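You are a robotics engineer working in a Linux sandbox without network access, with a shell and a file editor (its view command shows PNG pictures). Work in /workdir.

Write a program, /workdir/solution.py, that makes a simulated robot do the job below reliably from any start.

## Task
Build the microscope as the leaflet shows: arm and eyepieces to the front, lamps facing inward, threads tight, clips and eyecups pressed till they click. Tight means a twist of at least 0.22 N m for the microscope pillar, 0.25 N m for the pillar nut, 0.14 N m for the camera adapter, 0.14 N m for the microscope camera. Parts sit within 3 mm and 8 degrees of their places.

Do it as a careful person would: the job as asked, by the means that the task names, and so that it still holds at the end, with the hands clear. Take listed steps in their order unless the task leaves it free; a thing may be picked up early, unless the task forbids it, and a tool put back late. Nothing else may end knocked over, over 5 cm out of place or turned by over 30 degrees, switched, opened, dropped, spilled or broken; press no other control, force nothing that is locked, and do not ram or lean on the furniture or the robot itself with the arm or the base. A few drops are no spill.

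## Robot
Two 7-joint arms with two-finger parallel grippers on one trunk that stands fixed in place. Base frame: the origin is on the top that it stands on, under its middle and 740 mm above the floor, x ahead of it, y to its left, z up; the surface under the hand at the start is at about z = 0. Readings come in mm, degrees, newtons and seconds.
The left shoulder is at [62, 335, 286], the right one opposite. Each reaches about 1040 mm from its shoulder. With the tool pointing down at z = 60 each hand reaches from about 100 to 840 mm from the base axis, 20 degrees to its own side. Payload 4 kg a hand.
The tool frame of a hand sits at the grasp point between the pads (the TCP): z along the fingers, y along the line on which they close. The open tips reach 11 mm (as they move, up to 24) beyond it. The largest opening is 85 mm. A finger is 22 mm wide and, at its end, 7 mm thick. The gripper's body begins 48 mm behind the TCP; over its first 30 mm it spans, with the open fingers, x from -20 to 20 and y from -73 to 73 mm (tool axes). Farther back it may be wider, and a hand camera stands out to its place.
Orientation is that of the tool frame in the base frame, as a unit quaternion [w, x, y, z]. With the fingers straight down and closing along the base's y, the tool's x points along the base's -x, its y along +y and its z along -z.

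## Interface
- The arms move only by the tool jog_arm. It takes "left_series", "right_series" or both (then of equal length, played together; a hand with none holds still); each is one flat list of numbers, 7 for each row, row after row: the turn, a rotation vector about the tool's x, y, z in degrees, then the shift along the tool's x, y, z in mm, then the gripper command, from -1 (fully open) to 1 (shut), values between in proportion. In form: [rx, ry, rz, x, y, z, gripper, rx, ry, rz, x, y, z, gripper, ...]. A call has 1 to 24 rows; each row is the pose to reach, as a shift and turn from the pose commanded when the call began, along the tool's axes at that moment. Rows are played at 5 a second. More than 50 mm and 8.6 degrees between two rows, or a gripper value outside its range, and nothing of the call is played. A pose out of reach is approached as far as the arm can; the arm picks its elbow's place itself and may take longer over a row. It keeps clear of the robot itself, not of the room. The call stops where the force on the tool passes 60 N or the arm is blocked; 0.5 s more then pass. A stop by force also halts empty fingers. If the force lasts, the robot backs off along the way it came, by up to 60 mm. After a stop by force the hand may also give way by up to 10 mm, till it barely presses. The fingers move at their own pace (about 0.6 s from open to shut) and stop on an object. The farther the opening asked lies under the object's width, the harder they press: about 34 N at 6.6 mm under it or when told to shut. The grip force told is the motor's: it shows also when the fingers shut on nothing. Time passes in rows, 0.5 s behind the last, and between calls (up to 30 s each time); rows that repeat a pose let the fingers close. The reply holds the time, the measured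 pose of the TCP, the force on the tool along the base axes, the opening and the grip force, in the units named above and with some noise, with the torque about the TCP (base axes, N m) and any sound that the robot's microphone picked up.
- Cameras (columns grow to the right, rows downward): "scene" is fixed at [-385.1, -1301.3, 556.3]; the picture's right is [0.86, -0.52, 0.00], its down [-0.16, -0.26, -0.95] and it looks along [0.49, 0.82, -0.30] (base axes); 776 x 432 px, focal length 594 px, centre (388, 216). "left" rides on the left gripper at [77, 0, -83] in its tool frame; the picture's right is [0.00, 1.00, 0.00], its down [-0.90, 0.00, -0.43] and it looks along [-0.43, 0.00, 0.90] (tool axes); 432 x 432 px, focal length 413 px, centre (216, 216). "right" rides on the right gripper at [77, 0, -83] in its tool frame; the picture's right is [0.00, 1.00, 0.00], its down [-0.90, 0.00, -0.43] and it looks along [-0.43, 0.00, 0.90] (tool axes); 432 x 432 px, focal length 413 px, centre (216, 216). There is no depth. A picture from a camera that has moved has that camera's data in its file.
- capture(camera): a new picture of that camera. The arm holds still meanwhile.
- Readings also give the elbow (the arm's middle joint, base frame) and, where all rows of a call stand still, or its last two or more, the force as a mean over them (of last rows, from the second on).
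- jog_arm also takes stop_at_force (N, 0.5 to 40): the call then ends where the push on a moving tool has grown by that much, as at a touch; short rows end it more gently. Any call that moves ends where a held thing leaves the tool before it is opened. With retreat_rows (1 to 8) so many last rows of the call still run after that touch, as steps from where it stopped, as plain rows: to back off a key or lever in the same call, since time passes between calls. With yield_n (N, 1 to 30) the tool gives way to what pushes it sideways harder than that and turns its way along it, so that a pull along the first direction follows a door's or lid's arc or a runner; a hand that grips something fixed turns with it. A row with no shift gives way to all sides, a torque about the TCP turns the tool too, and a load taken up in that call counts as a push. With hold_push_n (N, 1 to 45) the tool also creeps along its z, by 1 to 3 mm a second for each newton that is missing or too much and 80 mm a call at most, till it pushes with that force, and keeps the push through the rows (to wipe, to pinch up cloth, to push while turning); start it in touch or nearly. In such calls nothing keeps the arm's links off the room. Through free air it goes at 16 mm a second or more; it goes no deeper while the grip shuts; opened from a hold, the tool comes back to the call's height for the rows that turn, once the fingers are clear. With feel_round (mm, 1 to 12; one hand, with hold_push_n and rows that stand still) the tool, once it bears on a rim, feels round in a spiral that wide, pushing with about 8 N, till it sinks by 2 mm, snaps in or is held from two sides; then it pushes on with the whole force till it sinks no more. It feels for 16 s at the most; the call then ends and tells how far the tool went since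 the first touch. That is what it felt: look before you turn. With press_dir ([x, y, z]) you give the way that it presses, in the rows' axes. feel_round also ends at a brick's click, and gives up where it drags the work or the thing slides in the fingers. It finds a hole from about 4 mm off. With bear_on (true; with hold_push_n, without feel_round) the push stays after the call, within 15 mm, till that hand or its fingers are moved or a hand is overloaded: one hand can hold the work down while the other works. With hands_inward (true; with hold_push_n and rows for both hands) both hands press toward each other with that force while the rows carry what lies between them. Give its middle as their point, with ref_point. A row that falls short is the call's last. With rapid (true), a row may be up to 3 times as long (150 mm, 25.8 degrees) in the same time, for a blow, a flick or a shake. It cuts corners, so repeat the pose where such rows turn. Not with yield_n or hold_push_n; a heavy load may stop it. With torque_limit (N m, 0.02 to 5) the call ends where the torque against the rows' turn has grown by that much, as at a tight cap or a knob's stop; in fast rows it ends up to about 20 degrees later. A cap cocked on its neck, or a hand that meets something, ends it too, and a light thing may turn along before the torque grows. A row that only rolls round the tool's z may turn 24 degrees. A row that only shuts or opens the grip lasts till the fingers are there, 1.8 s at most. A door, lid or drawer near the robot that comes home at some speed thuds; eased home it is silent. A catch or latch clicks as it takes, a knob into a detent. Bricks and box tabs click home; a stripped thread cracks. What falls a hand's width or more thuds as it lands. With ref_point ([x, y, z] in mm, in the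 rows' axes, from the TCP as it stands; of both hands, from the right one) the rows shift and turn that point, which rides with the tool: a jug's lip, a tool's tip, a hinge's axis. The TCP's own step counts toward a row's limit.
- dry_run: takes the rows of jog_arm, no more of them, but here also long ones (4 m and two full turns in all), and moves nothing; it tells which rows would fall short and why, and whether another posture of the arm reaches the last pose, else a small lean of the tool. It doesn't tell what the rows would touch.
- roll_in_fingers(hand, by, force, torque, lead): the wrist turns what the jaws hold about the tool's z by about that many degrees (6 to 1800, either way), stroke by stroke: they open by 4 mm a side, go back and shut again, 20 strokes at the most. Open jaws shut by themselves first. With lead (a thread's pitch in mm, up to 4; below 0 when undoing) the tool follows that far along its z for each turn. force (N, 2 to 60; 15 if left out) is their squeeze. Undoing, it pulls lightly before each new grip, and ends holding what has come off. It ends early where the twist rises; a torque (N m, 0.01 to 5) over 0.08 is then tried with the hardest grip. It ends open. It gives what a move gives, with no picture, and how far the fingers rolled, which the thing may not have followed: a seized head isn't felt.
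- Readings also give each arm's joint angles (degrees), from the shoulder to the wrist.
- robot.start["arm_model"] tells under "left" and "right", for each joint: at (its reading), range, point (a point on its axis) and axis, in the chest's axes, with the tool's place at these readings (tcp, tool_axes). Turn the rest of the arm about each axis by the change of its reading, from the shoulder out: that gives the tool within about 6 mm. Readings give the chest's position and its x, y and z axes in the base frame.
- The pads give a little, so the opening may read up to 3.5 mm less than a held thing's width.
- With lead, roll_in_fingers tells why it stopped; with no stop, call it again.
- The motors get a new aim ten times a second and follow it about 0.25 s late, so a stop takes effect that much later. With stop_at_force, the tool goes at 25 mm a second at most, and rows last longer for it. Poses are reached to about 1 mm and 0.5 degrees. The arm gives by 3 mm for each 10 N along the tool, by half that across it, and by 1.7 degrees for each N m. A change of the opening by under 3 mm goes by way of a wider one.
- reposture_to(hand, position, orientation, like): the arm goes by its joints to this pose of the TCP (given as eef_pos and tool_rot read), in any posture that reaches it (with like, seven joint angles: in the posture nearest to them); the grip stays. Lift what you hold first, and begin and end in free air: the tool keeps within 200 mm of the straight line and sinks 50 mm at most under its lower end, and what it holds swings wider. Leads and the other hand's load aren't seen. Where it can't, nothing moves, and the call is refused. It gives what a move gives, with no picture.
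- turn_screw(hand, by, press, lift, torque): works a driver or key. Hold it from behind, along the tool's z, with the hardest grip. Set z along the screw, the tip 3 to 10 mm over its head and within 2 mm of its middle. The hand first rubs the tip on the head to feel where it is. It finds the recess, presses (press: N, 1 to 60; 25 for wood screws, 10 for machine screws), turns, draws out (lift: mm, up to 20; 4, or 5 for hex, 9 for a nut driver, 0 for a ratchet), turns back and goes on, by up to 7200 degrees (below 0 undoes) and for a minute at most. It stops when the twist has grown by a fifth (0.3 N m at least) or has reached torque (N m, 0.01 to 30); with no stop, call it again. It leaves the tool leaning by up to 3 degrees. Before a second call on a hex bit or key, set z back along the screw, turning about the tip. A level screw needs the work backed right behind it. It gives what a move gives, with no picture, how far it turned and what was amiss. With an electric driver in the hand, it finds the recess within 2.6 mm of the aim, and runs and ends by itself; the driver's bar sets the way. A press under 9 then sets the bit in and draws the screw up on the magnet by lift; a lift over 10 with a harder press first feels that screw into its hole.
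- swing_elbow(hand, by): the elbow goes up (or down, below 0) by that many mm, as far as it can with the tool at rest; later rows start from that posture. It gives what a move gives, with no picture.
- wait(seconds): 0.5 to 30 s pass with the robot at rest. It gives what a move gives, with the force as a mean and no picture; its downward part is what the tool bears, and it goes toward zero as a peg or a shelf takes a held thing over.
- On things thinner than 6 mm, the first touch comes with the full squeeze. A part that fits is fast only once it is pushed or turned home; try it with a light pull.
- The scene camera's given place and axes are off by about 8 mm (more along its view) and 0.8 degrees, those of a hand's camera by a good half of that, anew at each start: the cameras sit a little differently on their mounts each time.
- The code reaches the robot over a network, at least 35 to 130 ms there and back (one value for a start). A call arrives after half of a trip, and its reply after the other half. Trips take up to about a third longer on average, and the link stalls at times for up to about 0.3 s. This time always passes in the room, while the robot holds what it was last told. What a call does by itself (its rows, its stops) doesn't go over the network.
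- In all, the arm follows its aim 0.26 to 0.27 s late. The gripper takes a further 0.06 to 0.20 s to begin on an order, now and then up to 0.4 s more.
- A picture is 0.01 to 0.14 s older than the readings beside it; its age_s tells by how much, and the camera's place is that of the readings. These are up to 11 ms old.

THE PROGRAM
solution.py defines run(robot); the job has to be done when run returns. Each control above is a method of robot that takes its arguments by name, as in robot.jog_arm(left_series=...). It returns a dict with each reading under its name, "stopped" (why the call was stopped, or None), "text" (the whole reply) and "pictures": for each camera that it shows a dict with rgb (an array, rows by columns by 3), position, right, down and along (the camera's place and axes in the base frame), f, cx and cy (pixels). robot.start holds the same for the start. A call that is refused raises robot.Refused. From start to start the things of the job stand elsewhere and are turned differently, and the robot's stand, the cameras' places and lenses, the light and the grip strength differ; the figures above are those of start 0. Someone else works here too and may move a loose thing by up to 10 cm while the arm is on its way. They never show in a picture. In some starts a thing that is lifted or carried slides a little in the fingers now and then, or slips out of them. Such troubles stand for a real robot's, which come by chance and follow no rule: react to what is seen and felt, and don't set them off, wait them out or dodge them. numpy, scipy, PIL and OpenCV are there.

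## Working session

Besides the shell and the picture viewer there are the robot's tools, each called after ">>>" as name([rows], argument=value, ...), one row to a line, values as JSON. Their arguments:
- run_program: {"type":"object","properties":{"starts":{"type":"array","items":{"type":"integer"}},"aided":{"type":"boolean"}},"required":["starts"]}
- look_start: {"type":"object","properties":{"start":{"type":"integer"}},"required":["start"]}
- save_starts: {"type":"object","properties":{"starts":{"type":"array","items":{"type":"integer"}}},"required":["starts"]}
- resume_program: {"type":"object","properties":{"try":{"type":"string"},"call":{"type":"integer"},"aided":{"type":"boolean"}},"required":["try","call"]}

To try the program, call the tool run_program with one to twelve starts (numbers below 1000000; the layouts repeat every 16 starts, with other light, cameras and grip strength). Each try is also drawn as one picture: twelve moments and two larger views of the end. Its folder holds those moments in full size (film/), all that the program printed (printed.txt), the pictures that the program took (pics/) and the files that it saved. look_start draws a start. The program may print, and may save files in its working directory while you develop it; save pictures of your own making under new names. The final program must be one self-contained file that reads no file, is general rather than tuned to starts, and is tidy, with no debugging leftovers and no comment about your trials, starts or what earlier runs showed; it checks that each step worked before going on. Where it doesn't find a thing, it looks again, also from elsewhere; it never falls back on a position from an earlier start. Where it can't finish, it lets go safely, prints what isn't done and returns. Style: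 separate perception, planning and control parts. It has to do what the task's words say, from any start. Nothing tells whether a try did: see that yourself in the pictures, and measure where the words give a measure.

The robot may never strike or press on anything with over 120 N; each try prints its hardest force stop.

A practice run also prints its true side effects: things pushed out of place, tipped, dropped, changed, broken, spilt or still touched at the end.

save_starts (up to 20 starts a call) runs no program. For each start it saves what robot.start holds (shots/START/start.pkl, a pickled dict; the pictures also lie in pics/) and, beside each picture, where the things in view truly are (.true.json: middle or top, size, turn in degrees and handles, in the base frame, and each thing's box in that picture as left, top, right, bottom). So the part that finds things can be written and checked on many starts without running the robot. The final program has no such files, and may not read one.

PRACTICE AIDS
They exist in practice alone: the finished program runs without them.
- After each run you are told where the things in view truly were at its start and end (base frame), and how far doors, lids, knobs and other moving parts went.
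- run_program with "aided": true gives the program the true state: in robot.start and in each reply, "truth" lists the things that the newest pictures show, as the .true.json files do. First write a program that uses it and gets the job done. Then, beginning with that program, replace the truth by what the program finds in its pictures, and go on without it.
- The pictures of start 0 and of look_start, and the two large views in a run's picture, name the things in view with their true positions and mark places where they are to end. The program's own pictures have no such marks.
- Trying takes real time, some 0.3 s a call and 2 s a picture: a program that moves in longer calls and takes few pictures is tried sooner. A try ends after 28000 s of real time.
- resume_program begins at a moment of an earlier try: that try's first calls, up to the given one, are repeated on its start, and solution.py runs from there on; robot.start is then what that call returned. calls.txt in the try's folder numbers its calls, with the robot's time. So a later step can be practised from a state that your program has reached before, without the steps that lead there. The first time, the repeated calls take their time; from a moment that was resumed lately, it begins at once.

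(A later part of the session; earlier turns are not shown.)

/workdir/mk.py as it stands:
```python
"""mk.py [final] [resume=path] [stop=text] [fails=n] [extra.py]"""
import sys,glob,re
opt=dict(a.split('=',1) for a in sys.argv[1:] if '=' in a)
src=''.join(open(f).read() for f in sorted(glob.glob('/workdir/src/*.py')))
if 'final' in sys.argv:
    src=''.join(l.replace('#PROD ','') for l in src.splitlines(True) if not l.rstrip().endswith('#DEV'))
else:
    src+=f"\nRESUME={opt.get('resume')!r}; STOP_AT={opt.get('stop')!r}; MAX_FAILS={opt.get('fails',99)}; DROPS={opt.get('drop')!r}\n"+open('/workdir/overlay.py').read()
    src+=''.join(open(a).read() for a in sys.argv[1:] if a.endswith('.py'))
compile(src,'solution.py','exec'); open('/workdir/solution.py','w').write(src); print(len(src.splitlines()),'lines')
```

```bash
cd /workdir; cat src/62_crew.py; cat src/30_vision.py
```

```text
class Crew:
    """Both arms at the desk.  One moves and looks while the other waits out of its way."""

    PARKS = {'left': (35, 330, 400, 0, 0, 0), 'right': (-80, 400, 380, 0, 0, 0)}
    HUBS = {'left': (-15, 400, 420, 0, 0, 0), 'right': (10, 400, 420, 0, 0, 0)}

    # For the parts that show their places well: how far they may have shifted and turned,
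    # and how many pixels of their outline it takes to tell.
    PLAY = {'base': (1.2, 0.4, 150), 'clip': (0.7, 6, 80), 'arm': (1.2, 2, 500), 'zoom': (1.0, 0, 250),
            'head': (1.2, 6, 500), 'camera': (0.7, 4, 150)}

    def __init__(self, robot):
        readings, self.refusal = dict(robot.start), robot.Refused
        self.sounds, self.offsets = [], itertools.cycle((40, -50, 90, 0))
        self.hands = {side: Hand(robot, readings, self.sounds, side) for side in self.PARKS}
        self.parks = {side: hand.linkage.pose(self.PARKS[side]) for side, hand in self.hands.items()}
        self.desk = Desk([hand.linkage.shoulder for hand in self.hands.values()])
        self.planner = Planner({side: hand.linkage for side, hand in self.hands.items()},
                               {side: hand.mount for side, hand in self.hands.items()})

    def other(self, hand):
        return self.hands['left' if hand.side == 'right' else 'right']

    @property
    def clicked(self):
        return bool(self.sounds) and not self.popped

    @property
    def popped(self):
        return self.sounds[-1:] == ['pop']

    def room(self, side, without=(), wary=True, slack=0.0):
        """What an arm must keep clear of."""
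        desk, other = self.desk, self.other(self.hands[side])
        return Room([arm_cloud(other.linkage, self.parks[other.side]), desk.back_wall(), desk.bumps,
                     desk.clutter if wary else desk.least_clutter, *(body.cloud for body in desk.things(without))], slack)

    def rooms(self, without=(), wary=True, slack=0.0):
        return {side: self.room(side, without, wary, slack) for side in self.hands}

    def stops(self, part, rests, wish, keep_off=(), count=11):
        """Stations on free places for a part in some poses, with their costs, as near to a wish as may be."""
        spare, stations = self.desk.spare_room([part]), []
        for rest, fee in rests:
            period = SYMMETRY[part.kind] if rest[2, 2] > 0.999 and part is not self.desk.held else 360
            for yaw in range(0, period, 45) or (0,):
                pose = turn('z', yaw) @ rest
                outline = apply(pose, thinned(part.mesh.cloud, 150))[:, :2]
                stations += [Station(shift(*place) @ pose, 40 * UP, 0.3, fee + cost)
                             for place, cost in spare.best_for(outline, np.array(wish), keep_off, count)]
        return stations

    def route(self, hand, start, goal, boxes, without=(), loaded=False):
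        """The poses of a clear way for a hand, or None."""
        routers = (Router(hand.linkage, self.room(hand.side, without, wary), boxes, start, goal) for wary in (True, False))
        return next(filter(None, (router.find(loaded) for router in routers)), None)

    def passage(self, hand, goal, boxes, loaded=False):
        """A clear way from where a hand is.  If the arm can't follow the nearest one, it leads
        back to where the hand came from or through the free air ahead, where that helps."""
        nearest = self.route(hand, hand.pose, goal, boxes, loaded=loaded)
        if nearest and hand.reaches(spaced(nearest, 20)):
            return nearest
        hub = hand.linkage.pose(self.HUBS[hand.side])
        for stops in ([hand.came_from], [hub], [hand.came_from, hub]):
            legs = [self.route(hand, a, b, boxes) for a, b in zip([hand.pose, *stops], [*stops, goal])]
            if all(legs) and hand.reaches(spaced(sum(legs, []), 23)):
                log('detour', hand.side, len(stops), stops[0] is hub)  #DEV
                return sum(legs, [])
        log('no passage', hand.side, bool(nearest), hand.robot.last_text)  #DEV
        return nearest

    def travel(self, hand, goal, load=None):
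        """Takes a hand, with the bounds of its load, to a pose, over the things in between."""
        if goal is not self.parks[hand.side]:
            self.park(self.other(hand))
        boxes = hand_boxes(85) if load is None else np.vstack([hand_boxes(hand.width), load])
        for _ in range(3):
            if load is None and hand.contorted:
                self.untwist(hand)
            route = self.passage(hand, goal, boxes, loaded=load is not None)
            if route is None:
                raise Trouble('there is no clear way for the arm')
            stopped = hand.follow(route)
            if stopped and 'held thing' in stopped:
                raise Trouble('the part has slipped out of the fingers')
            if stopped or np.linalg.norm(hand.read('ft_force')) > 25:
                self.back_out(hand, route)
                raise Trouble(f'the {hand.side} arm has met something')
            hand.raise_elbow()
            distance, angle = gap(hand.pose, goal)
            if distance < 8 and angle < 4:
                hand.came_from = route[0] if gap(route[0], goal)[0] > 100 else hand.came_from
                return
            log('short', hand.side, distance, angle, hand.read('joint angles'), hand.readings['text'][-300:])  #DEV
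        self.planner.shunned.append((hand.side, goal @ shift(z=STAND_OFF), 3.0))
        raise Trouble(f'the {hand.side} arm fell short of its goal')

    def back_out(self, hand, route):
        """Notes that something is in the way where a hand is, and takes it back along its route."""
        reached = min(range(len(route)), key=lambda index: np.dot(gap(route[index], hand.pose), [1, 3]))
        bumps = apply(hand.pose, hand_boxes(hand.width)[-4:].mean(2))
        log('bump', hand.side, hand.pose[:3, 3], hand.pose[:3, 2], hand.read('ft_force'), reached, len(route))  #DEV
        hand.follow([hand.pose, *route[max(reached - 1, 0)::-1]], 25)
        if Room([bumps]).clearance(hand.pose, hand_boxes(85)) > 10:
            self.desk.bumps = np.vstack([self.desk.bumps, bumps])

    def untwist(self, hand):
        """Brings an arm back to its usual kind of posture, if it can get high enough over the things round it."""
        high = hand.linkage.pose((hand.linkage.posture(self.parks[hand.side])[0], 400, 480, 0, 0, 0))
        points = np.vstack([self.desk.clutter, *(part.cloud for part in self.desk.parts)])
        top = points[np.linalg.norm(points[:, :2] - hand.pose[:2, 3], axis=1) < 400, 2].max(initial=0)
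        if hand.pose[2, 3] < top + 100:
            hand.follow(self.route(hand, hand.pose, shift(z=top + 120 - hand.pose[2, 3]) @ hand.pose, hand_boxes(85))
                        or [hand.pose] * 2)
        log('untwist', hand.side, hand.pose[:3, 3], top, hand.read('joint angles'))  #DEV
        if hand.pose[2, 3] > top + 70:
            with contextlib.suppress(self.refusal):
                hand.reposture(high)

    def park(self, hand):
        if gap(hand.pose, self.parks[hand.side])[0] > 20:
            self.travel(hand, self.parks[hand.side])

    def get_ready(self):
        """Brings both arms to their waiting places with the elbows up, and notes how hard they grip."""
        for hand in self.hands.values():
            hand.slide((390 - hand.pose[2, 3]) * UP)
        forces = []
        for side in ('right', 'left'):
            hand = self.hands[side]
            try:
                hand.reposture(self.parks[side])
            except hand.robot.Refused:
                self.park(hand)
            hand.set_opening(0)
            forces.append(float(hand.read('finger_force')))
            hand.aim_fingers(85)
        self.planner.strength = max(forces)
        log('strength', forces)  #DEV

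    def look_at(self, target, distance, slant, roll, sides=None, earlier=()):
        """A view of a target in a list, which is empty if no arm can take it."""
        target = np.array(target, float)
        options = [(*self.planner.viewpoint(side, self.room(side), target, distance, slant, roll, earlier), side)
                   for side in sides or self.hands]
        cost, pose, side = min(options, key=lambda option: option[0])
        if cost > 3.5:
            log('no viewpoint', target, distance, slant, roll, cost)  #DEV
            return []
        self.hands[side].aim_fingers(85)
        try:
            self.travel(self.hands[side], pose)
        except Trouble as trouble:
            print(f'A look is left out: {trouble}.')
            return []
        return [self.hands[side].look()]

    def survey(self, offset=0):
        """Views of the whole desk, row by row, and of its front edge."""
        views = []
        for side, rows, edge in (('left', (290, 100, -90), [(50, -150)]),
                                 ('right', (-850, -660, -470, -280), [(50, 150), (0, -560)])):
            for number, y in enumerate(rows):
                way = 1 if number % 2 else -1
                for x, slant, roll in [(130, 22, -45), (330, 10, 0), (530, 0, 45)][::-way]:
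                    views += self.look_at((x + offset / 3, y - offset, 0), 470, slant, roll * way, [side])
            for x, y in edge:
                views += self.look_at((x, y + offset / 3, 0), 470, 0, offset / 2, [side])
        return views

    def calibrate(self, views):
        errors = calibrate(views, {side: hand.mount_error for side, hand in self.hands.items()})
        for side, hand in self.hands.items():
            hand.mount_error = errors[side]
            log('mount', side, to_twist(errors[side]))  #DEV

    def take_stock(self):
        """Finds the parts, and finds from close looks at the bare desk how the cameras sit."""
        views = self.survey()
        self.calibrate(views)
        self.desk.take_stock(views)
        log_parts(self.desk, views)  #DEV
        if self.desk.missing():
            views += self.survey(offset=80)
            self.calibrate(views)
            self.desk.take_stock(views)
            log_parts(self.desk, views)  #DEV
        for side in ('right', 'left'):
            for place in self.bare_places(side)[:4]:
                close = [view for roll in (-70, 0, 70) for view in self.look_at(place, 190, 25.5, roll, [side])]
                views += close
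                if len(close) == 3:
                    break
        self.calibrate(views)
        if 'base' not in self.desk.built:
            raise Trouble('the base is not to be seen')
        self.locate('base', views_of(self.desk.built['base'], views, count=8), loose=True)

    def bare_places(self, side):
        """Free places of the desk, first those that an arm reaches with ease."""
        shoulder, spare = self.hands[side].linkage.shoulder, self.desk.spare_room()
        places = [np.r_[place, 0] for radius in (80, 52) for place in sorted(
            spare.bare(radius)[::3], key=lambda place: abs(np.linalg.norm(place - shoulder[:2]) - 450))]
        room = self.room(side)
        return list(itertools.islice((place for place in places if all(
            self.planner.viewpoint(side, room, place, 190, 25.5, roll)[0] < 1 for roll in (-70, 0, 70))), 4))

    def look_round(self, target, distance, rolls=(-70, 0, 70), slant=20):
        """Views of a target from several sides."""
        views = []
        for farther, steeper in ((0, 0), (110, 10)):
            for roll in rolls if len(views) < 2 else ():
                views += self.look_at(target, distance + farther, slant - steeper, roll, earlier=views)
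        return views

    def locate(self, name, views, loose=False):
        """Corrects the place of a built part from views, by way of the nearest part that shows it well;
        returns whether they showed it.  If the look is loose or the fit poor, it may have moved farther."""
        desk = self.desk
        while desk.built[name].kind not in self.PLAY:
            name = STEP_OF[name].onto
        part, others = desk.built[name], [other for other in desk.built.values() if other is not desk.built[name]]
        play, turning, length = self.PLAY[part.kind]

        def fits(mesh, scale, yaws):
            return [fit_pose(Body(mesh, part.pose @ turn('z', yaw * turning)), views, [scale * play] * 2 + [0, 0, 0, turning],
                             others, part.pose) for yaw in yaws if views]

        fit = max(fits(LANDMARKS[part.kind], 1, [0]), key=lambda fit: fit.support, default=Fit(part.pose, 0, 0))
        if loose or fit.support < 0.45:
            wider = max(fits(LANDMARKS[part.kind], 2, (0, -2.5, 2.5, -5, 5)), key=lambda fit: fit.support, default=fit)
            fit = wider if wider.support > fit.support + 0.05 else fit
        log('locate', name, to_twist(inverse(part.pose) @ fit.pose), fit.support, round(fit.length), keep=views and (Body(LANDMARKS[part.kind], fit.pose), *views))  #DEV
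        if fit.length > length and fit.support > 0.33:
            desk.move_built(name, fit.pose)
            return True
        if fit.length > length and name == 'base' and fits(part.mesh, 2, [0])[0].support < 0.33:
            desk.base_in_doubt = True
            raise Trouble('the base is not where it was')
        return False

    def find_base(self):
        """Looks for the base, and for what is built on it, round where it was."""
        desk, base = self.desk, self.desk.built['base']
        views = self.look_round(base.middle, 480)
        known = desk.things(desk.built.values())
        volume = Volume(views, base.middle[:2] - 260, base.middle[:2] + 260, known)
        guesses = [base.pose, *(pose for _, pose in volume.candidates('base', np.eye(4), True, 8))]
        fits = [fit_pose(Body(base.mesh, pose), views, [3, 3, 0, 0, 0, 2], known) for pose in guesses]
        best = max(fits, key=lambda fit: fit.support - gap(fit.pose, base.pose)[1] / 1000)
        log('find base', to_twist(inverse(base.pose) @ best.pose), best.support)  #DEV
        if best.support > 0.35:
            desk.move_built('base', best.pose)
        desk.base_in_doubt = False
        self.locate('base', views, loose=True)
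        top = list(desk.built)[-1]
        self.locate(top, self.look_round(desk.built[top].middle, 280, (-45, 45)), loose=True)

    def find_in_guide(self, step, least=Desk.LIKELY):
        """A part that was lost near its seat and is in the guide there, or None.  One that lies beside it is noted."""
        desk, bearer, mesh = self.desk, self.desk.built[step.onto], MESHES[step.kind]
        seat = bearer.pose @ step.seat
        if desk.lost and np.linalg.norm(desk.lost[-1][:2] - seat[:2, 3]) > 130:
            return None
        views = self.look_round(apply(seat, mesh.middle), 200 + mesh.radius)
        self.locate(step.onto, views, loose=True)
        seat = bearer.pose @ step.seat
        heights = np.arange(0, min(step.mouth, 24) + 1, 2.0)
        yaws = range(-30, 31, 15) if step.kind in ('clip', 'arm', 'head', 'camera') else (0,)
        part = max((examine(step.kind, seat @ shift(z=z) @ turn('z', yaw), views, desk.things(), 0.3)
< truncated lines 274-401 >
...al) * normals).sum(1)
            result[point[within & (behind > slack * slant + 0.02)]] = True
        return result

    @property
    @lru_cache(maxsize=6)
    def smooth(self):
        return with_warmth(blur(self.rgb, 0.6))

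    def background(self, bodies):
        """For each pixel, how much it looks like the desk or like the body that should show there,
        and the height of that surface."""
        key = b''.join(body.pose.tobytes() for body in bodies)
        if self.rendered[0] != key:
            image = np.zeros((*self.rgb.shape[:2], 2), np.float32)
            image[..., 0] = WOOD
            faces = [face for body in [*bodies, *self.own_parts] for face in self.faces_of(body)]
            for _, corners, material, height in sorted(faces, key=lambda face: -face[0]):
                cv2.fillConvexPoly(image, corners, (material, height))
            expected = np.take_along_axis(self.likeness, image[..., :1].astype(int), 2)[..., 0]
            heights = cv2.dilate(image[..., 1], np.ones((5, 5))).astype(np.int16)
            self.rendered = key, np.maximum(expected, self.likeness[..., WOOD]), heights
        return self.rendered[1:]

    def faces_of(self, body):
        """The depth, the corners, the material and the height of each face that is turned to the camera."""
        mesh = body.mesh
        facing = ((apply(inverse(body.pose), self.eye) - mesh.centres) * mesh.normals).sum(1) > 0
        quads = apply(body.pose, mesh.quads[facing])
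        corners, depths = self.project(quads)
        shown = (depths.min(1) > 5) & (corners.max(1) > 0).all(1) & (corners.min(1) < self.size).all(1)
        heights = quads[shown, :, 2].max(1) + (1000 if body in self.own_parts else 0)
        return zip(depths[shown].mean(1), np.rint(corners[shown]).astype(np.int32),
                   mesh.materials[facing][shown].tolist(), heights.tolist())

    def hues(self):
        """The brightness, warmth and greenness of each pixel, measured against the desk's wood."""
        red, green, blue = np.log(self.smooth[..., :3] + 8).transpose(2, 0, 1)
        level, warmth, greenness = (red + green + blue) / 3, red - blue, green - (red + blue) / 2
        wooden = (warmth > 0.33) & (warmth < 0.9) & (np.abs(greenness - 0.04) < 0.08)
        weight = wooden + np.float32(1e-4)
        usual = [np.median(plane[wooden]) if wooden.sum() > 500 else default
                 for plane, default in ((warmth, 0.6), (greenness, 0.04))]
        return level - blur(level * weight, 50) / blur(weight, 50), warmth - usual[0], greenness - usual[1]

    @cached_property
    def likeness(self):
        """How much each pixel looks like each material, from 0 to 255."""
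        level, warmth, greenness = self.hues()
        glow = warmth + 0.15 * np.minimum(level, 0)
        neutral = band(glow, -9, -0.27, 0.1) * band(warmth, -1.1, 9, 0.12) * band(greenness, -0.23, 0.08, 0.05)
        planes = {DARK: neutral * band(level, -9, 0.05, 0.2), WHITE: neutral * band(level, -0.15, 9, 0.2),
                  CHROME: neutral * band(level, -0.7, 9, 0.3), GREY: neutral * band(level, -9, 0.35, 0.2),
                  BLUE: band(warmth, -9, -1.3, 0.2), RED: band(greenness, -9, -0.35, 0.1) * band(warmth, 0.3, 9, 0.2),
                  BRASS: band(warmth, -0.15, 9, 0.15) * band(greenness, 0.08, 9, 0.04),
                  WOOD: band(glow, -0.22, 0.6, 0.1) * band(greenness, -0.11, 0.08, 0.04)}
        return np.dstack([(255 * planes[material]).astype(np.uint8) for material in sorted(planes)])


def blur(image, sigma):
    return cv2.GaussianBlur(image.astype(np.float32), (0, 0), sigma)


def with_warmth(colours):
    """Colours with a fourth channel that sets grey things off from the wood."""
    return np.concatenate([colours, 2 * (colours[..., :1] - colours[..., 2:])], axis=-1)


def band(values, low, high, softness):
    """1 well between the bounds, 0 well outside."""
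    return np.clip(0.5 + np.minimum(values - low, high - values) / (2 * softness), 0, 1)


def sample(image, pixels):
    pixels = pixels.astype(np.float32)
    return cv2.remap(image, pixels[..., 0], pixels[..., 1], cv2.INTER_LINEAR, borderMode=cv2.BORDER_REPLICATE)


class Outline:
    """The edges that a body shows in a view, and the edges of the picture across each of them."""

    STEP = 0.5

    def __init__(self, body, view, others=(), reach=6.0, most=500):
        mesh = body.mesh
        points, directions, lengths, faces, crease = mesh.edge_samples
        eye = apply(inverse(body.pose), view.eye)
        facing = (((eye - mesh.centres) * mesh.normals).sum(1) > 0)[faces]
        rim = facing[:, 0] != facing[:, 1]
        index = np.flatnonzero(rim | (crease & facing.all(1)))
        pixels, depths = view.project(apply(body.pose, points[index]))
        self.total = lengths[index].sum()
        index = index[view.inside(pixels, 4) & (depths > 20)]
        index = index[np.unique(np.linspace(0, len(index) - 1, min(len(index), 2 * most)).astype(int))]
        index = index[~view.hidden(apply(body.pose, points[index]), [body])]
        self.unblocked = ~view.hidden(apply(body.pose, points[index]), list(others) + view.own_parts, 0.3)
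        self.index = index = index[self.unblocked]
        self.view = view
        self.points = apply(body.pose, points[index])
        self.pixels, self.depths = view.project(self.points)
        tangent = view.project(apply(body.pose, points[index] + 0.1 * directions[index]))[0] - self.pixels
        size = np.linalg.norm(tangent, axis=1) * 10 * lengths[index]
        self.tangents = tangent = unit(tangent)
        inner = np.where(facing[index, 0], faces[index, 0], faces[index, 1])
        outer = faces[index].sum(1) - inner
        inward = mesh.centres[inner] - points[index]
        inward = inward - directions[index] * (inward * directions[index]).sum(1, keepdims=True)
        inward = view.project(apply(body.pose, points[index] + 0.1 * unit(inward)))[0] - self.pixels
        normals = tangent[:, ::-1] * [1, -1]
        self.normals = normals * np.where((normals * inward).sum(1) > 0, -1, 1)[:, None]
        self.rim = rim[index]
        self.inner, self.outer = mesh.materials[inner], np.where(self.rim, WOOD, mesh.materials[outer])
        plain = ~self.rim & (self.inner == self.outer)
        mirror = (self.inner == CHROME) & (mesh.normals[inner] @ body.pose[2, :3] < 0.3)
        self.weights = np.minimum(size, 5) * np.where(plain | mirror, 0.35, 1.0)
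        self.offsets = np.arange(-np.ceil(reach), np.ceil(reach) + 0.01, self.STEP)
        if len(index):
            self.find_edges(view.smooth)

    def find_edges(self, image):
        """Notes the strength and the exact place of each edge on the lines across the outline."""
        span = np.r_[self.offsets[0] - 2 * self.STEP, self.offsets[0] - self.STEP, self.offsets,
                     self.offsets[-1] + self.STEP, self.offsets[-1] + 2 * self.STEP]
        line = self.pixels[:, None] + span[:, None] * self.normals[:, None]
        colours = sum(sample(image, line + k * self.tangents[:, None]) for k in (-1.2, 0, 1.2)) / 3
        slope = (colours[:, 2:] - colours[:, :-2]) / (2 * self.STEP)
        steep = np.linalg.norm(slope, axis=2)
        left, middle, right = steep[:, :-2], steep[:, 1:-1], steep[:, 2:]
        peak = (middle >= left) & (middle > right)
        self.places = self.offsets + self.STEP * peak * (left - right) / np.minimum(2 * (left + right - 2 * middle), -1e-6)
        expected = unit(with_warmth(TINTS[self.outer] - TINTS[self.inner]))
        expected[np.isin(self.inner, SHINY) | np.isin(self.outer, SHINY)] = 0
        agreement = (slope[:, 1:-1] * expected[:, None]).sum(2) / (middle + 1e-6)
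        self.strengths = peak * middle ** 2 / (middle ** 2 + 100) * np.where(agreement < -0.2, 0.2, 1.0)
        self.strengths *= (0.6 + 0.4 * middle / (middle.max(1, keepdims=True) + 1e-6))

    def jacobian(self, pivot):
        """How far each point moves across its edge for a twist about the pivot."""
        axes = self.view.pose[:3, :3]
        flat = (self.pixels - self.view.centre) / self.view.focal
        pull = np.c_[self.normals, -(self.normals * flat).sum(1)] @ axes.T * (self.view.focal / self.depths)[:, None]
        return np.c_[pull @ pivot[:3, :3], np.radians(np.cross(self.points - pivot[:3, 3], pull)) @ pivot[:3, :3]]

    def nearest(self, expected, width):
        """The edge that best fits each expected offset, and how well."""
        fitness = self.strengths * np.exp(-0.5 * ((self.places - expected[:, None]) / width) ** 2)
        best = fitness.argmax(1)
        rows = np.arange(len(best))
        return self.places[rows, best], fitness[rows, best]

    def landscape(self, width):
        """How well an edge fits at each offset."""
        result = self.strengths.copy()
        for k in range(1, min(int(2.5 * width / self.STEP) + 1, result.shape[1])):
            fade = np.exp(-0.5 * (k * self.STEP / width) ** 2)
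            result[:, k:] = np.maximum(result[:, k:], self.strengths[:, :-k] * fade)
            result[:, :-k] = np.maximum(result[:, :-k], self.strengths[:, k:] * fade)
        return result


@dataclass
class Fit:
    pose: np.ndarray
    support: float      # the share of the outline that lies on edges of the pictures
    length: float       # the length of that outline in pixels


def fit_pose(body, views, spread, others=(), pivot=None, search=True):
    """Moves a body till its outline lies on the edges in the views.  The spread
    tells how far it may be off along and about the axes of the pivot."""
    pivot = shift(*apply(body.pose, body.mesh.middle * [1, 1, 0])) if pivot is None else pivot
    spread = np.maximum(np.array(spread, float), 1e-3)
    twist = np.zeros(6)
    pose, support, length = body.pose, 0.0, 0.0
    for stage in range(0 if search else 1, 3):
        reach = 4.0
        if stage == 0:
            arm = np.linalg.norm(apply(pose, body.mesh.middle) - pivot[:3, 3]) + body.mesh.radius
            scale = max(view.focal / np.linalg.norm(view.eye - apply(pose, body.mesh.middle)) for view in views)
            reach = np.clip(2.2 * scale * np.hypot(spread[:3].max(), np.radians(spread[3:].max()) * arm), 4, 45)
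        outlines = [Outline(Body(body.mesh, pose), view, others, reach) for view in views]
        outlines = [outline for outline in outlines if len(outline.index)]
        if sum(len(outline.index) for outline in outlines) < 12:
            return Fit(body.pose, 0.0, 0.0)
        jacobian = np.vstack([outline.jacobian(pivot) for outline in outlines])
        weights = np.concatenate([outline.weights for outline in outlines])
        step = search_twist(outlines, jacobian, weights, spread, reach) if stage == 0 else np.zeros(6)
        cuts = np.cumsum([len(outline.index) for outline in outlines])[:-1]
        for width in ((2.0, 1.5, 1.2), (1.5, 1.2, 1.0, 1.0), (1.0, 1.0, 1.0))[stage]:
            found = [outline.nearest(expected, width) for outline, expected in zip(outlines, np.split(jacobian @ step, cuts))]
            places, fitness = np.concatenate(found, axis=1)
            weighted = jacobian * (weights * fitness / 12)[:, None]
            step = np.linalg.solve(weighted.T @ jacobian + np.diag(spread ** -2), weighted.T @ places - twist / spread ** 2)
        twist = twist + step
        pose = pivot @ from_twist(twist) @ inverse(pivot) @ body.pose
        length = weights.sum()
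        support = (weights * fitness).sum() / length
    return Fit(pose, support, length)


def search_twist(outlines, jacobian, weights, spread, reach):
    """Tries many twists, first widely and then round the best ones."""
    random = np.random.default_rng(0)
    keep = np.unique(np.linspace(0, len(weights) - 1, 300).astype(int))
    best = np.zeros((1, 6))
    for share, width, count in ((1.1, max(reach / 10, 1.2), 2500), (0.25, max(reach / 20, 1.0), 60), (0.08, 1.0, 40)):
        landscape = np.vstack([outline.landscape(width) for outline in outlines])[keep]
        landscape = np.pad(landscape, ((0, 0), (1, 1)))
        tried = np.vstack([best, (best[:, None] + random.normal(size=(len(best), count, 6)) * spread * share).reshape(-1, 6)])
        cells = np.rint(tried @ jacobian[keep].T / Outline.STEP).astype(int) + landscape.shape[1] // 2
        scores = landscape[np.arange(len(keep)), np.clip(cells, 0, landscape.shape[1] - 1)] @ weights[keep]
        scores = scores / weights[keep].sum() - 0.005 * ((tried / spread) ** 2).sum(1)
        best = tried[np.argsort(-scores)[:20]]
    return best[0]


class Imprint:
    """The edges of a gripped part as the hand's camera shows them, to tell later whether it has moved."""

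    def __init__(self, body, view, tool, contact, others):
        fit = fit_pose(body, [view], [0.7, 0.4, 0.7, 0.4, 0.8, 0.4], others, self.pivot(body, tool, contact), search=False)
        self.mesh, self.contact, self.support = body.mesh, contact, fit.support
        self.load, self.down = inverse(tool) @ fit.pose, -tool[2, :3]
        self.outline = outline = Outline(Body(body.mesh, fit.pose), view, others, 5)
        self.points = apply(inverse(tool), outline.points)
        if len(self.points):
            self.places, self.fitness = outline.nearest(np.zeros(len(self.points)), 1.5)
            self.weights = outline.weights * self.fitness * np.linalg.norm(outline.jacobian(tool)[:, [0, 2]], axis=1)

    @staticmethod
    def pivot(body, tool, contact):
        return make_pose(tool[:3, :3], apply(body.pose, contact))

    def share(self, view, tool, others):
        """The share of the edges that a later view shows in the same places."""
        if not len(self.points):
            return 1.0
        self.outline.find_edges(view.smooth)
        kept = np.minimum(self.outline.nearest(self.places, 0.8)[1] / np.maximum(self.fitness, 0.01), 1)
        weights = self.weights * ~view.hidden(apply(tool, self.points), others)
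        return (weights @ kept + 5) / (weights.sum() + 5)

    def after_slide(self, view, tool, others):
        """The imprint of the part after it may have sunk between the pads and swung about the line between them."""
        body, options = Body(self.mesh, tool @ self.load), []
        pivot = self.pivot(body, tool, self.contact)
        downs = [self.down, *[-tool[2, :3]] * int(angle_between(self.down, -tool[2, :3]) > 20)]
        sinks = np.arange(0, np.clip(0.6 * self.mesh.radius, 13, 33), 4)
        for down, sink, swing in itertools.product(downs, sinks, range(-60, 61, 10)):
            slide = shift(*sink * unit(down * [1, 0, 1])) @ turn('y', swing)
            start = Body(self.mesh, pivot @ slide @ inverse(pivot) @ body.pose)
            fit = fit_pose(start, [view], [1.5, 0.3, 1.5, 0.3, 4, 0.5], others, pivot)
            options.append((fit.support * min(fit.length / 100, 1) - abs(swing) / 600 - sink / 500, fit.pose))
        return Imprint(Body(self.mesh, max(options, key=lambda option: option[0])[1]), view, tool, self.contact, others)
```

View /workdir/tmp/a.png

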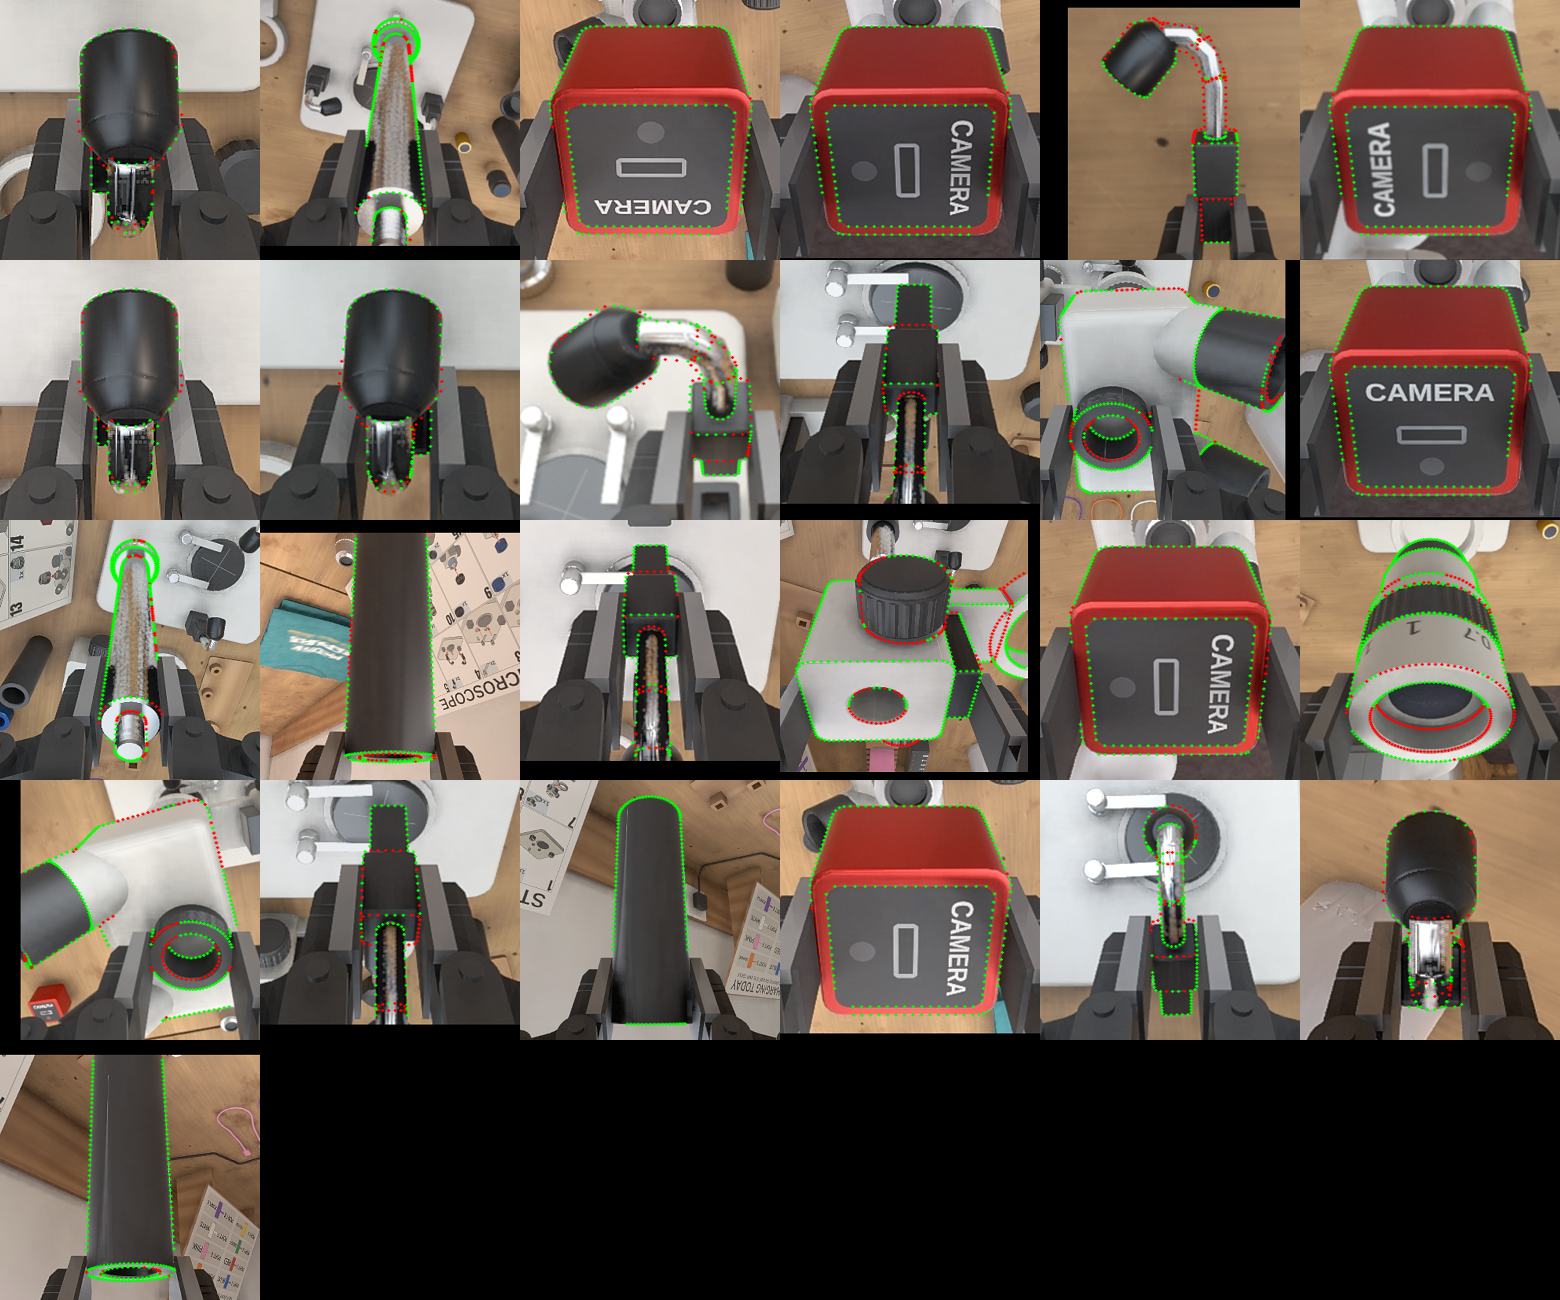

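```bash
cd /workdir; sed -n 262,325p src/62_crew.py; cat overlay.py
```

```text
    def find_in_guide(self, step, least=Desk.LIKELY):
        """A part that was lost near its seat and is in the guide there, or None.  One that lies beside it is noted."""
        desk, bearer, mesh = self.desk, self.desk.built[step.onto], MESHES[step.kind]
        seat = bearer.pose @ step.seat
        if desk.lost and np.linalg.norm(desk.lost[-1][:2] - seat[:2, 3]) > 130:
            return None
        views = self.look_round(apply(seat, mesh.middle), 200 + mesh.radius)
        self.locate(step.onto, views, loose=True)
        seat = bearer.pose @ step.seat
        heights = np.arange(0, min(step.mouth, 24) + 1, 2.0)
        yaws = range(-30, 31, 15) if step.kind in ('clip', 'arm', 'head', 'camera') else (0,)
        part = max((examine(step.kind, seat @ shift(z=z) @ turn('z', yaw), views, desk.things(), 0.3)
                    for z in heights for yaw in yaws), key=lambda part: part.quality)
        offset = to_twist(inverse(seat) @ part.pose)
        log('in guide', offset, part.quality, keep=views and (part, *views))  #DEV
        if part.quality < least or np.linalg.norm(offset[:2]) > 5:
            desk.search_on_top(views, seat[:3, 3], 70, np.inf)
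            return None
        desk.parts.append(part)
        del desk.lost[-1:]
        return part

    def find_missing(self):
        """Looks for the missing parts: round where they were last, then on the base, then all over the desk.
        A search that is repeated looks from elsewhere."""
        desk = self.desk
        look = partial(self.look_round, distance=430) if desk.lost else partial(self.look_round, distance=330, slant=40)
        desk.lost = desk.lost or [place for kind, place in desk.last_places.items() if desk.missing()[kind]]
        while desk.lost:
            place = desk.lost.pop()
            if desk.missing():
                views = look(place * [1, 1, 0])
                desk.review(views)
                desk.search_near(views, place, 220)
                log_parts(desk, views)  #DEV
        if desk.missing():
            stage = apply(desk.built['base'].pose, 25 * UP)
            desk.search_on_top(self.look_round(stage, 250), stage, 140, 45)
        if desk.missing():
            views = self.survey(next(self.offsets))
            desk.review(views)
            desk.take_stock(views)
            desk.lost.clear()
            if desk.missing():
                desk.mistakes.clear()
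            log_parts(desk, views)  #DEV

    def inspect(self, part):
        """Takes a close look at a part that lies askew or was poorly seen, and finds it anew."""
        views = self.look_round(part.middle, 200 + part.mesh.radius)
        if len(views) > 1:
            self.desk.forget(part)
            self.desk.search_near(views, part.middle, 40 + part.mesh.radius, [part])
            log_parts(self.desk, views, part.kind)  #DEV
            if self.desk.missing()[part.kind]:
                self.desk.mistakes.append(part)
                self.desk.doubted.append(part.middle)
                raise Trouble(f'the {part.kind} is not where it seemed to be')
            self.desk.lost.pop()
            part = [other for other in self.desk.parts if other.kind == part.kind][-1]
        return part
import pickle as _pk, os as _os, time as _time
np.set_printoptions(precision=2,suppress=True,linewidth=200)
class Watched:
    me=None
    def __init__(s,r): s.r=r; s.n=0; s.start=r.start; s.Refused=r.Refused; s.t=r.start.get('time',0); s.last_text=''; Watched.me=s; s.kept=0; s.t0=_time.time()
    def __getattr__(s,k):
        f=getattr(s.r,k)
        def g(**a):
            s.n+=1; r=f(**a); s.t=r.get('time',s.t); s.last_text=r['text'][-260:]
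            if r.get('stopped') and not any(o in a for o in('stop_at_force','torque_limit')): _out('  STOPPED',k,r['stopped'])
            snd=r.get('sound') or r.get('heard')
            if snd: _out('  SOUND',snd)
            return r
        return g
def _fmt(a): return '%.2f'%a if isinstance(a,(float,np.floating)) else str(a)
def _out(*a):
    w=Watched.me
    with open('log.txt','a') as f: f.write('%4d %6.0f '%(w.n,w.t)+' '.join(map(_fmt,a))+'\n')
def _draw(body,v,size=300):
    o=Outline(body,v)
    if not len(o.index): return np.zeros((size,size,3),np.uint8)
    c=(o.pixels.min(0)+o.pixels.max(0))/2; r=np.ptp(o.pixels,axis=0).max()/2+14; k=size/2/r
    im=cv2.warpAffine(v.rgb[...,::-1].copy(),np.array([[k,0,size/2-k*c[0]],[0,k,size/2-k*c[1]]]),(size,size),flags=cv2.INTER_CUBIC)
    im=(255*(im/255)**.75).astype(np.uint8)
    for p,ff in zip((o.pixels-c)*k+size/2,o.nearest(np.zeros(len(o.index)),1.0)[1]): cv2.circle(im,(int(p[0]*16),int(p[1]*16)),11,(0,255,0) if ff>.3 else (0,0,255),-1,cv2.LINE_AA,4)
    return im
def _kind(mesh): return next((k for k,m in [*MESHES.items(),*LANDMARKS.items()] if m is mesh),None)
def _pack(v):
    own=[(_kind(b.mesh),b.pose,None if _kind(b.mesh) else 2*float(np.abs(b.mesh.quads[:12,:,1]).min())) for b in v.own_parts]
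    return dict(jpg=cv2.imencode('.png',v.rgb)[1],told=v.told,pose=v.pose,f=v.focal,side=v.camera,own=own)
def log(*a,keep=None):
    w=Watched.me
    if keep:
        name='k%04d_%d'%(w.n,w.kept); w.kept+=1; a=(*a,name); _os.makedirs('keep',exist_ok=True)
        cv2.imwrite(f'keep/{name}.jpg',np.hstack([_draw(keep[0],v) for v in keep[1:]]))
        _pk.dump(dict(kind=_kind(keep[0].mesh),pose=keep[0].pose,views=[_pack(v) for v in keep[1:]],built=[(n,p.kind,p.pose) for n,p in w.job.desk.built.items()]),open(f'keep/{name}.pkl','wb'))
    _out(*a)
def log_parts(desk,views,kind=None):
    w=Watched.me; _os.makedirs('keep',exist_ok=True)
    _pk.dump(dict(views=[_pack(v) for v in views],parts=[(p.kind,p.pose,p.quality) for p in desk.parts],racks=[(r.mesh is LAMP_RACK,r.pose) for r in desk.racks]),open('keep/s%04d.pkl'%w.n,'wb'))
    _out('parts; missing',list(desk.missing()),'racks',len(desk.racks),'cpu %.0f'%_time.process_time(),' | '.join('%s %d,%d,%.0f L%d q%.2f'%(p.kind,*p.pose[:3,3],p.lean,p.quality) for p in desk.loose() if kind in(None,p.kind)))
def checkpoint(job,tasks):
    w=Watched.me; d=job.desk; _out('=====',tasks[0][0],'real %.0f cpu %.0f'%(_time.time()-w.t0,_time.process_time())); _os.makedirs('state',exist_ok=True)
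    _pk.dump(dict(n=w.n,left=[t[0] for t in tasks],parts=[(p.kind,p.pose,p.quality) for p in d.parts],built={k:d.parts.index(p) for k,p in d.built.items()},racks=[(r.mesh is LAMP_RACK,r.pose) for r in d.racks],
      clutter=d.clutter,least=d.least_clutter,covered=d.covered,twists=job.twists,strength=job.planner.strength,hands={k:(h.command,h.mount_error,h.mount) for k,h in job.crew.hands.items()},
      rd={k:v for k,v in job.crew.hands['left'].readings.items() if k not in('pictures','truth')}),open('state/%04d.pkl'%w.n,'wb'))
    if STOP_AT and STOP_AT in tasks[0][0]: raise Trouble('dev stop')
_State=_pk.load(open(RESUME,'rb')) if RESUME else None
if _State:
    _Hand_init=Hand.__init__
    def _init(s,robot,readings,sounds,side):
        for k,v in _State['rd'].items(): readings.setdefault(k,v)
        robot.start=dict(robot.start,arm_model=_State['rd']['arm_model'],**{'chest position':_State['rd']['chest position']})
        s.robot,s.readings,s.side,s.sounds=robot,readings,side,sounds; s.linkage=Linkage(robot.start,side); s.command,s.mount_error,s.mount=_State['hands'][side]
    Hand.__init__=_init
def resume(job,tasks):
    w=Watched.me; w.job=job; S=_State
    if not S: return False
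    d=job.desk; w.n=S['n']; d.parts=[Part(MESHES[k],p,k,q) for k,p,q in S['parts']]; d.built={k:d.parts[i] for k,i in S['built'].items()}
    d.racks=[Body(LAMP_RACK if a else DISC_RACK,p) for a,p in S['racks']]; d.clutter,d.covered,d.least_clutter=S['clutter'],S['covered'],S['least']; job.twists=S['twists']; job.planner.strength=S['strength']
    while tasks[0][0]!=S['left'][0]: tasks.pop(0)
    return True
def fail_fast(job):
    w=Watched.me; w.fails=w.__dict__.get('fails',0)+1
    if w.fails>MAX_FAILS: job.clear_away=lambda:None; raise Trouble('dev: too many troubles')
_print=print
def print(*a):
    _print(*a); _out('PRINT',*a)
def log_plan(t):
    if t is None: return _out('plan NONE')
    g=t.start.grasp; k=t.start.station.part.kind
    _out('plan',k,t.side,'grip',GRIPS[k].index(g.grip) if g.grip in GRIPS[k] else '-','tilt',g.tilt,'az',g.azimuth,'len',float(g.length),'cost',float(t.cost),*(('via',t.end.station.pose[:2,3].round(),'up',t.end.station.pose[2,2]) if t.end.station.fee else ()))
def inject_drop(fitter,pose):
    w=Watched.me; h=fitter.hold; done=w.__dict__.setdefault('dropped',set()); rng=np.random.default_rng(w.n+int(abs(h.hand.pose[0,3])*10))
    if not DROPS or h.part.kind not in DROPS.split(',') or h.part.kind in done: return
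    done.add(h.part.kind); r=fitter.crew.route(h.hand,h.hand.pose,h.tool_for(pose),np.vstack([hand_boxes(h.hand.width),load_box(h.part.mesh,h.load)]),loaded=True)
    rows=paced(r,46,8.); n=max(1,int(len(rows)*rng.uniform(.1,.8))); rows=rows[:min(n+3,22)]; org=h.hand.pose; v=h.hand.series(inverse(org)@rows); k=next(iter(v))
    for i in range(max(len(rows)-3,0),len(rows)): v[k][7*i+6]=float(max(1-(h.hand.width+14)/42.5,-1))
    h.hand.call('jog_arm',**v); h.hand.rest(); h.hand.set_opening(0); _out('INJECTED DROP',h.part.kind,h.body.middle.round())
    raise Trouble('dev drop')
import fcntl as _fc
def _locked(f):
    def g(*a,**k):
        while True:
            for i in range(3):
                h=open('/tmp/stock%d.lock'%i,'w')
                try: _fc.flock(h,_fc.LOCK_EX|_fc.LOCK_NB)
                except OSError: h.close(); continue
                try: return f(*a,**k)
                finally: h.close()
            import select; select.select([],[],[],2)
    return g
Desk.take_stock=_locked(Desk.take_stock)
cv2.setNumThreads(1)
```

```bash
cd /workdir; export OMP_NUM_THREADS=1; python3 mk.py final && python3 -m pyflakes solution.py 2>&1 | head; python3 mk.py fails=14; (UPTO=3 timeout 100 python3 t5.py 1 | tail -5); cp -r src tmp/src_run040
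cat > tmp/mon.sh <<'E'
while true; do echo "$(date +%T) $(free -m | awk '/Mem/{print $3,$7}') $(ps -eo rss,cmd --sort=-rss | awk 'NR>1&&NR<15{printf "%d ",$1/1024}')"; sleep 20; done
E
nohup timeout 4500 bash tmp/mon.sh > tmp/mon.txt 2>&1 &
```

```text
3324 lines
python3.13: No module named pyflakes
3459 lines
1 4s disc L0:0/1.4, clip L0:0/1.4, clip L0:0/1.4
```

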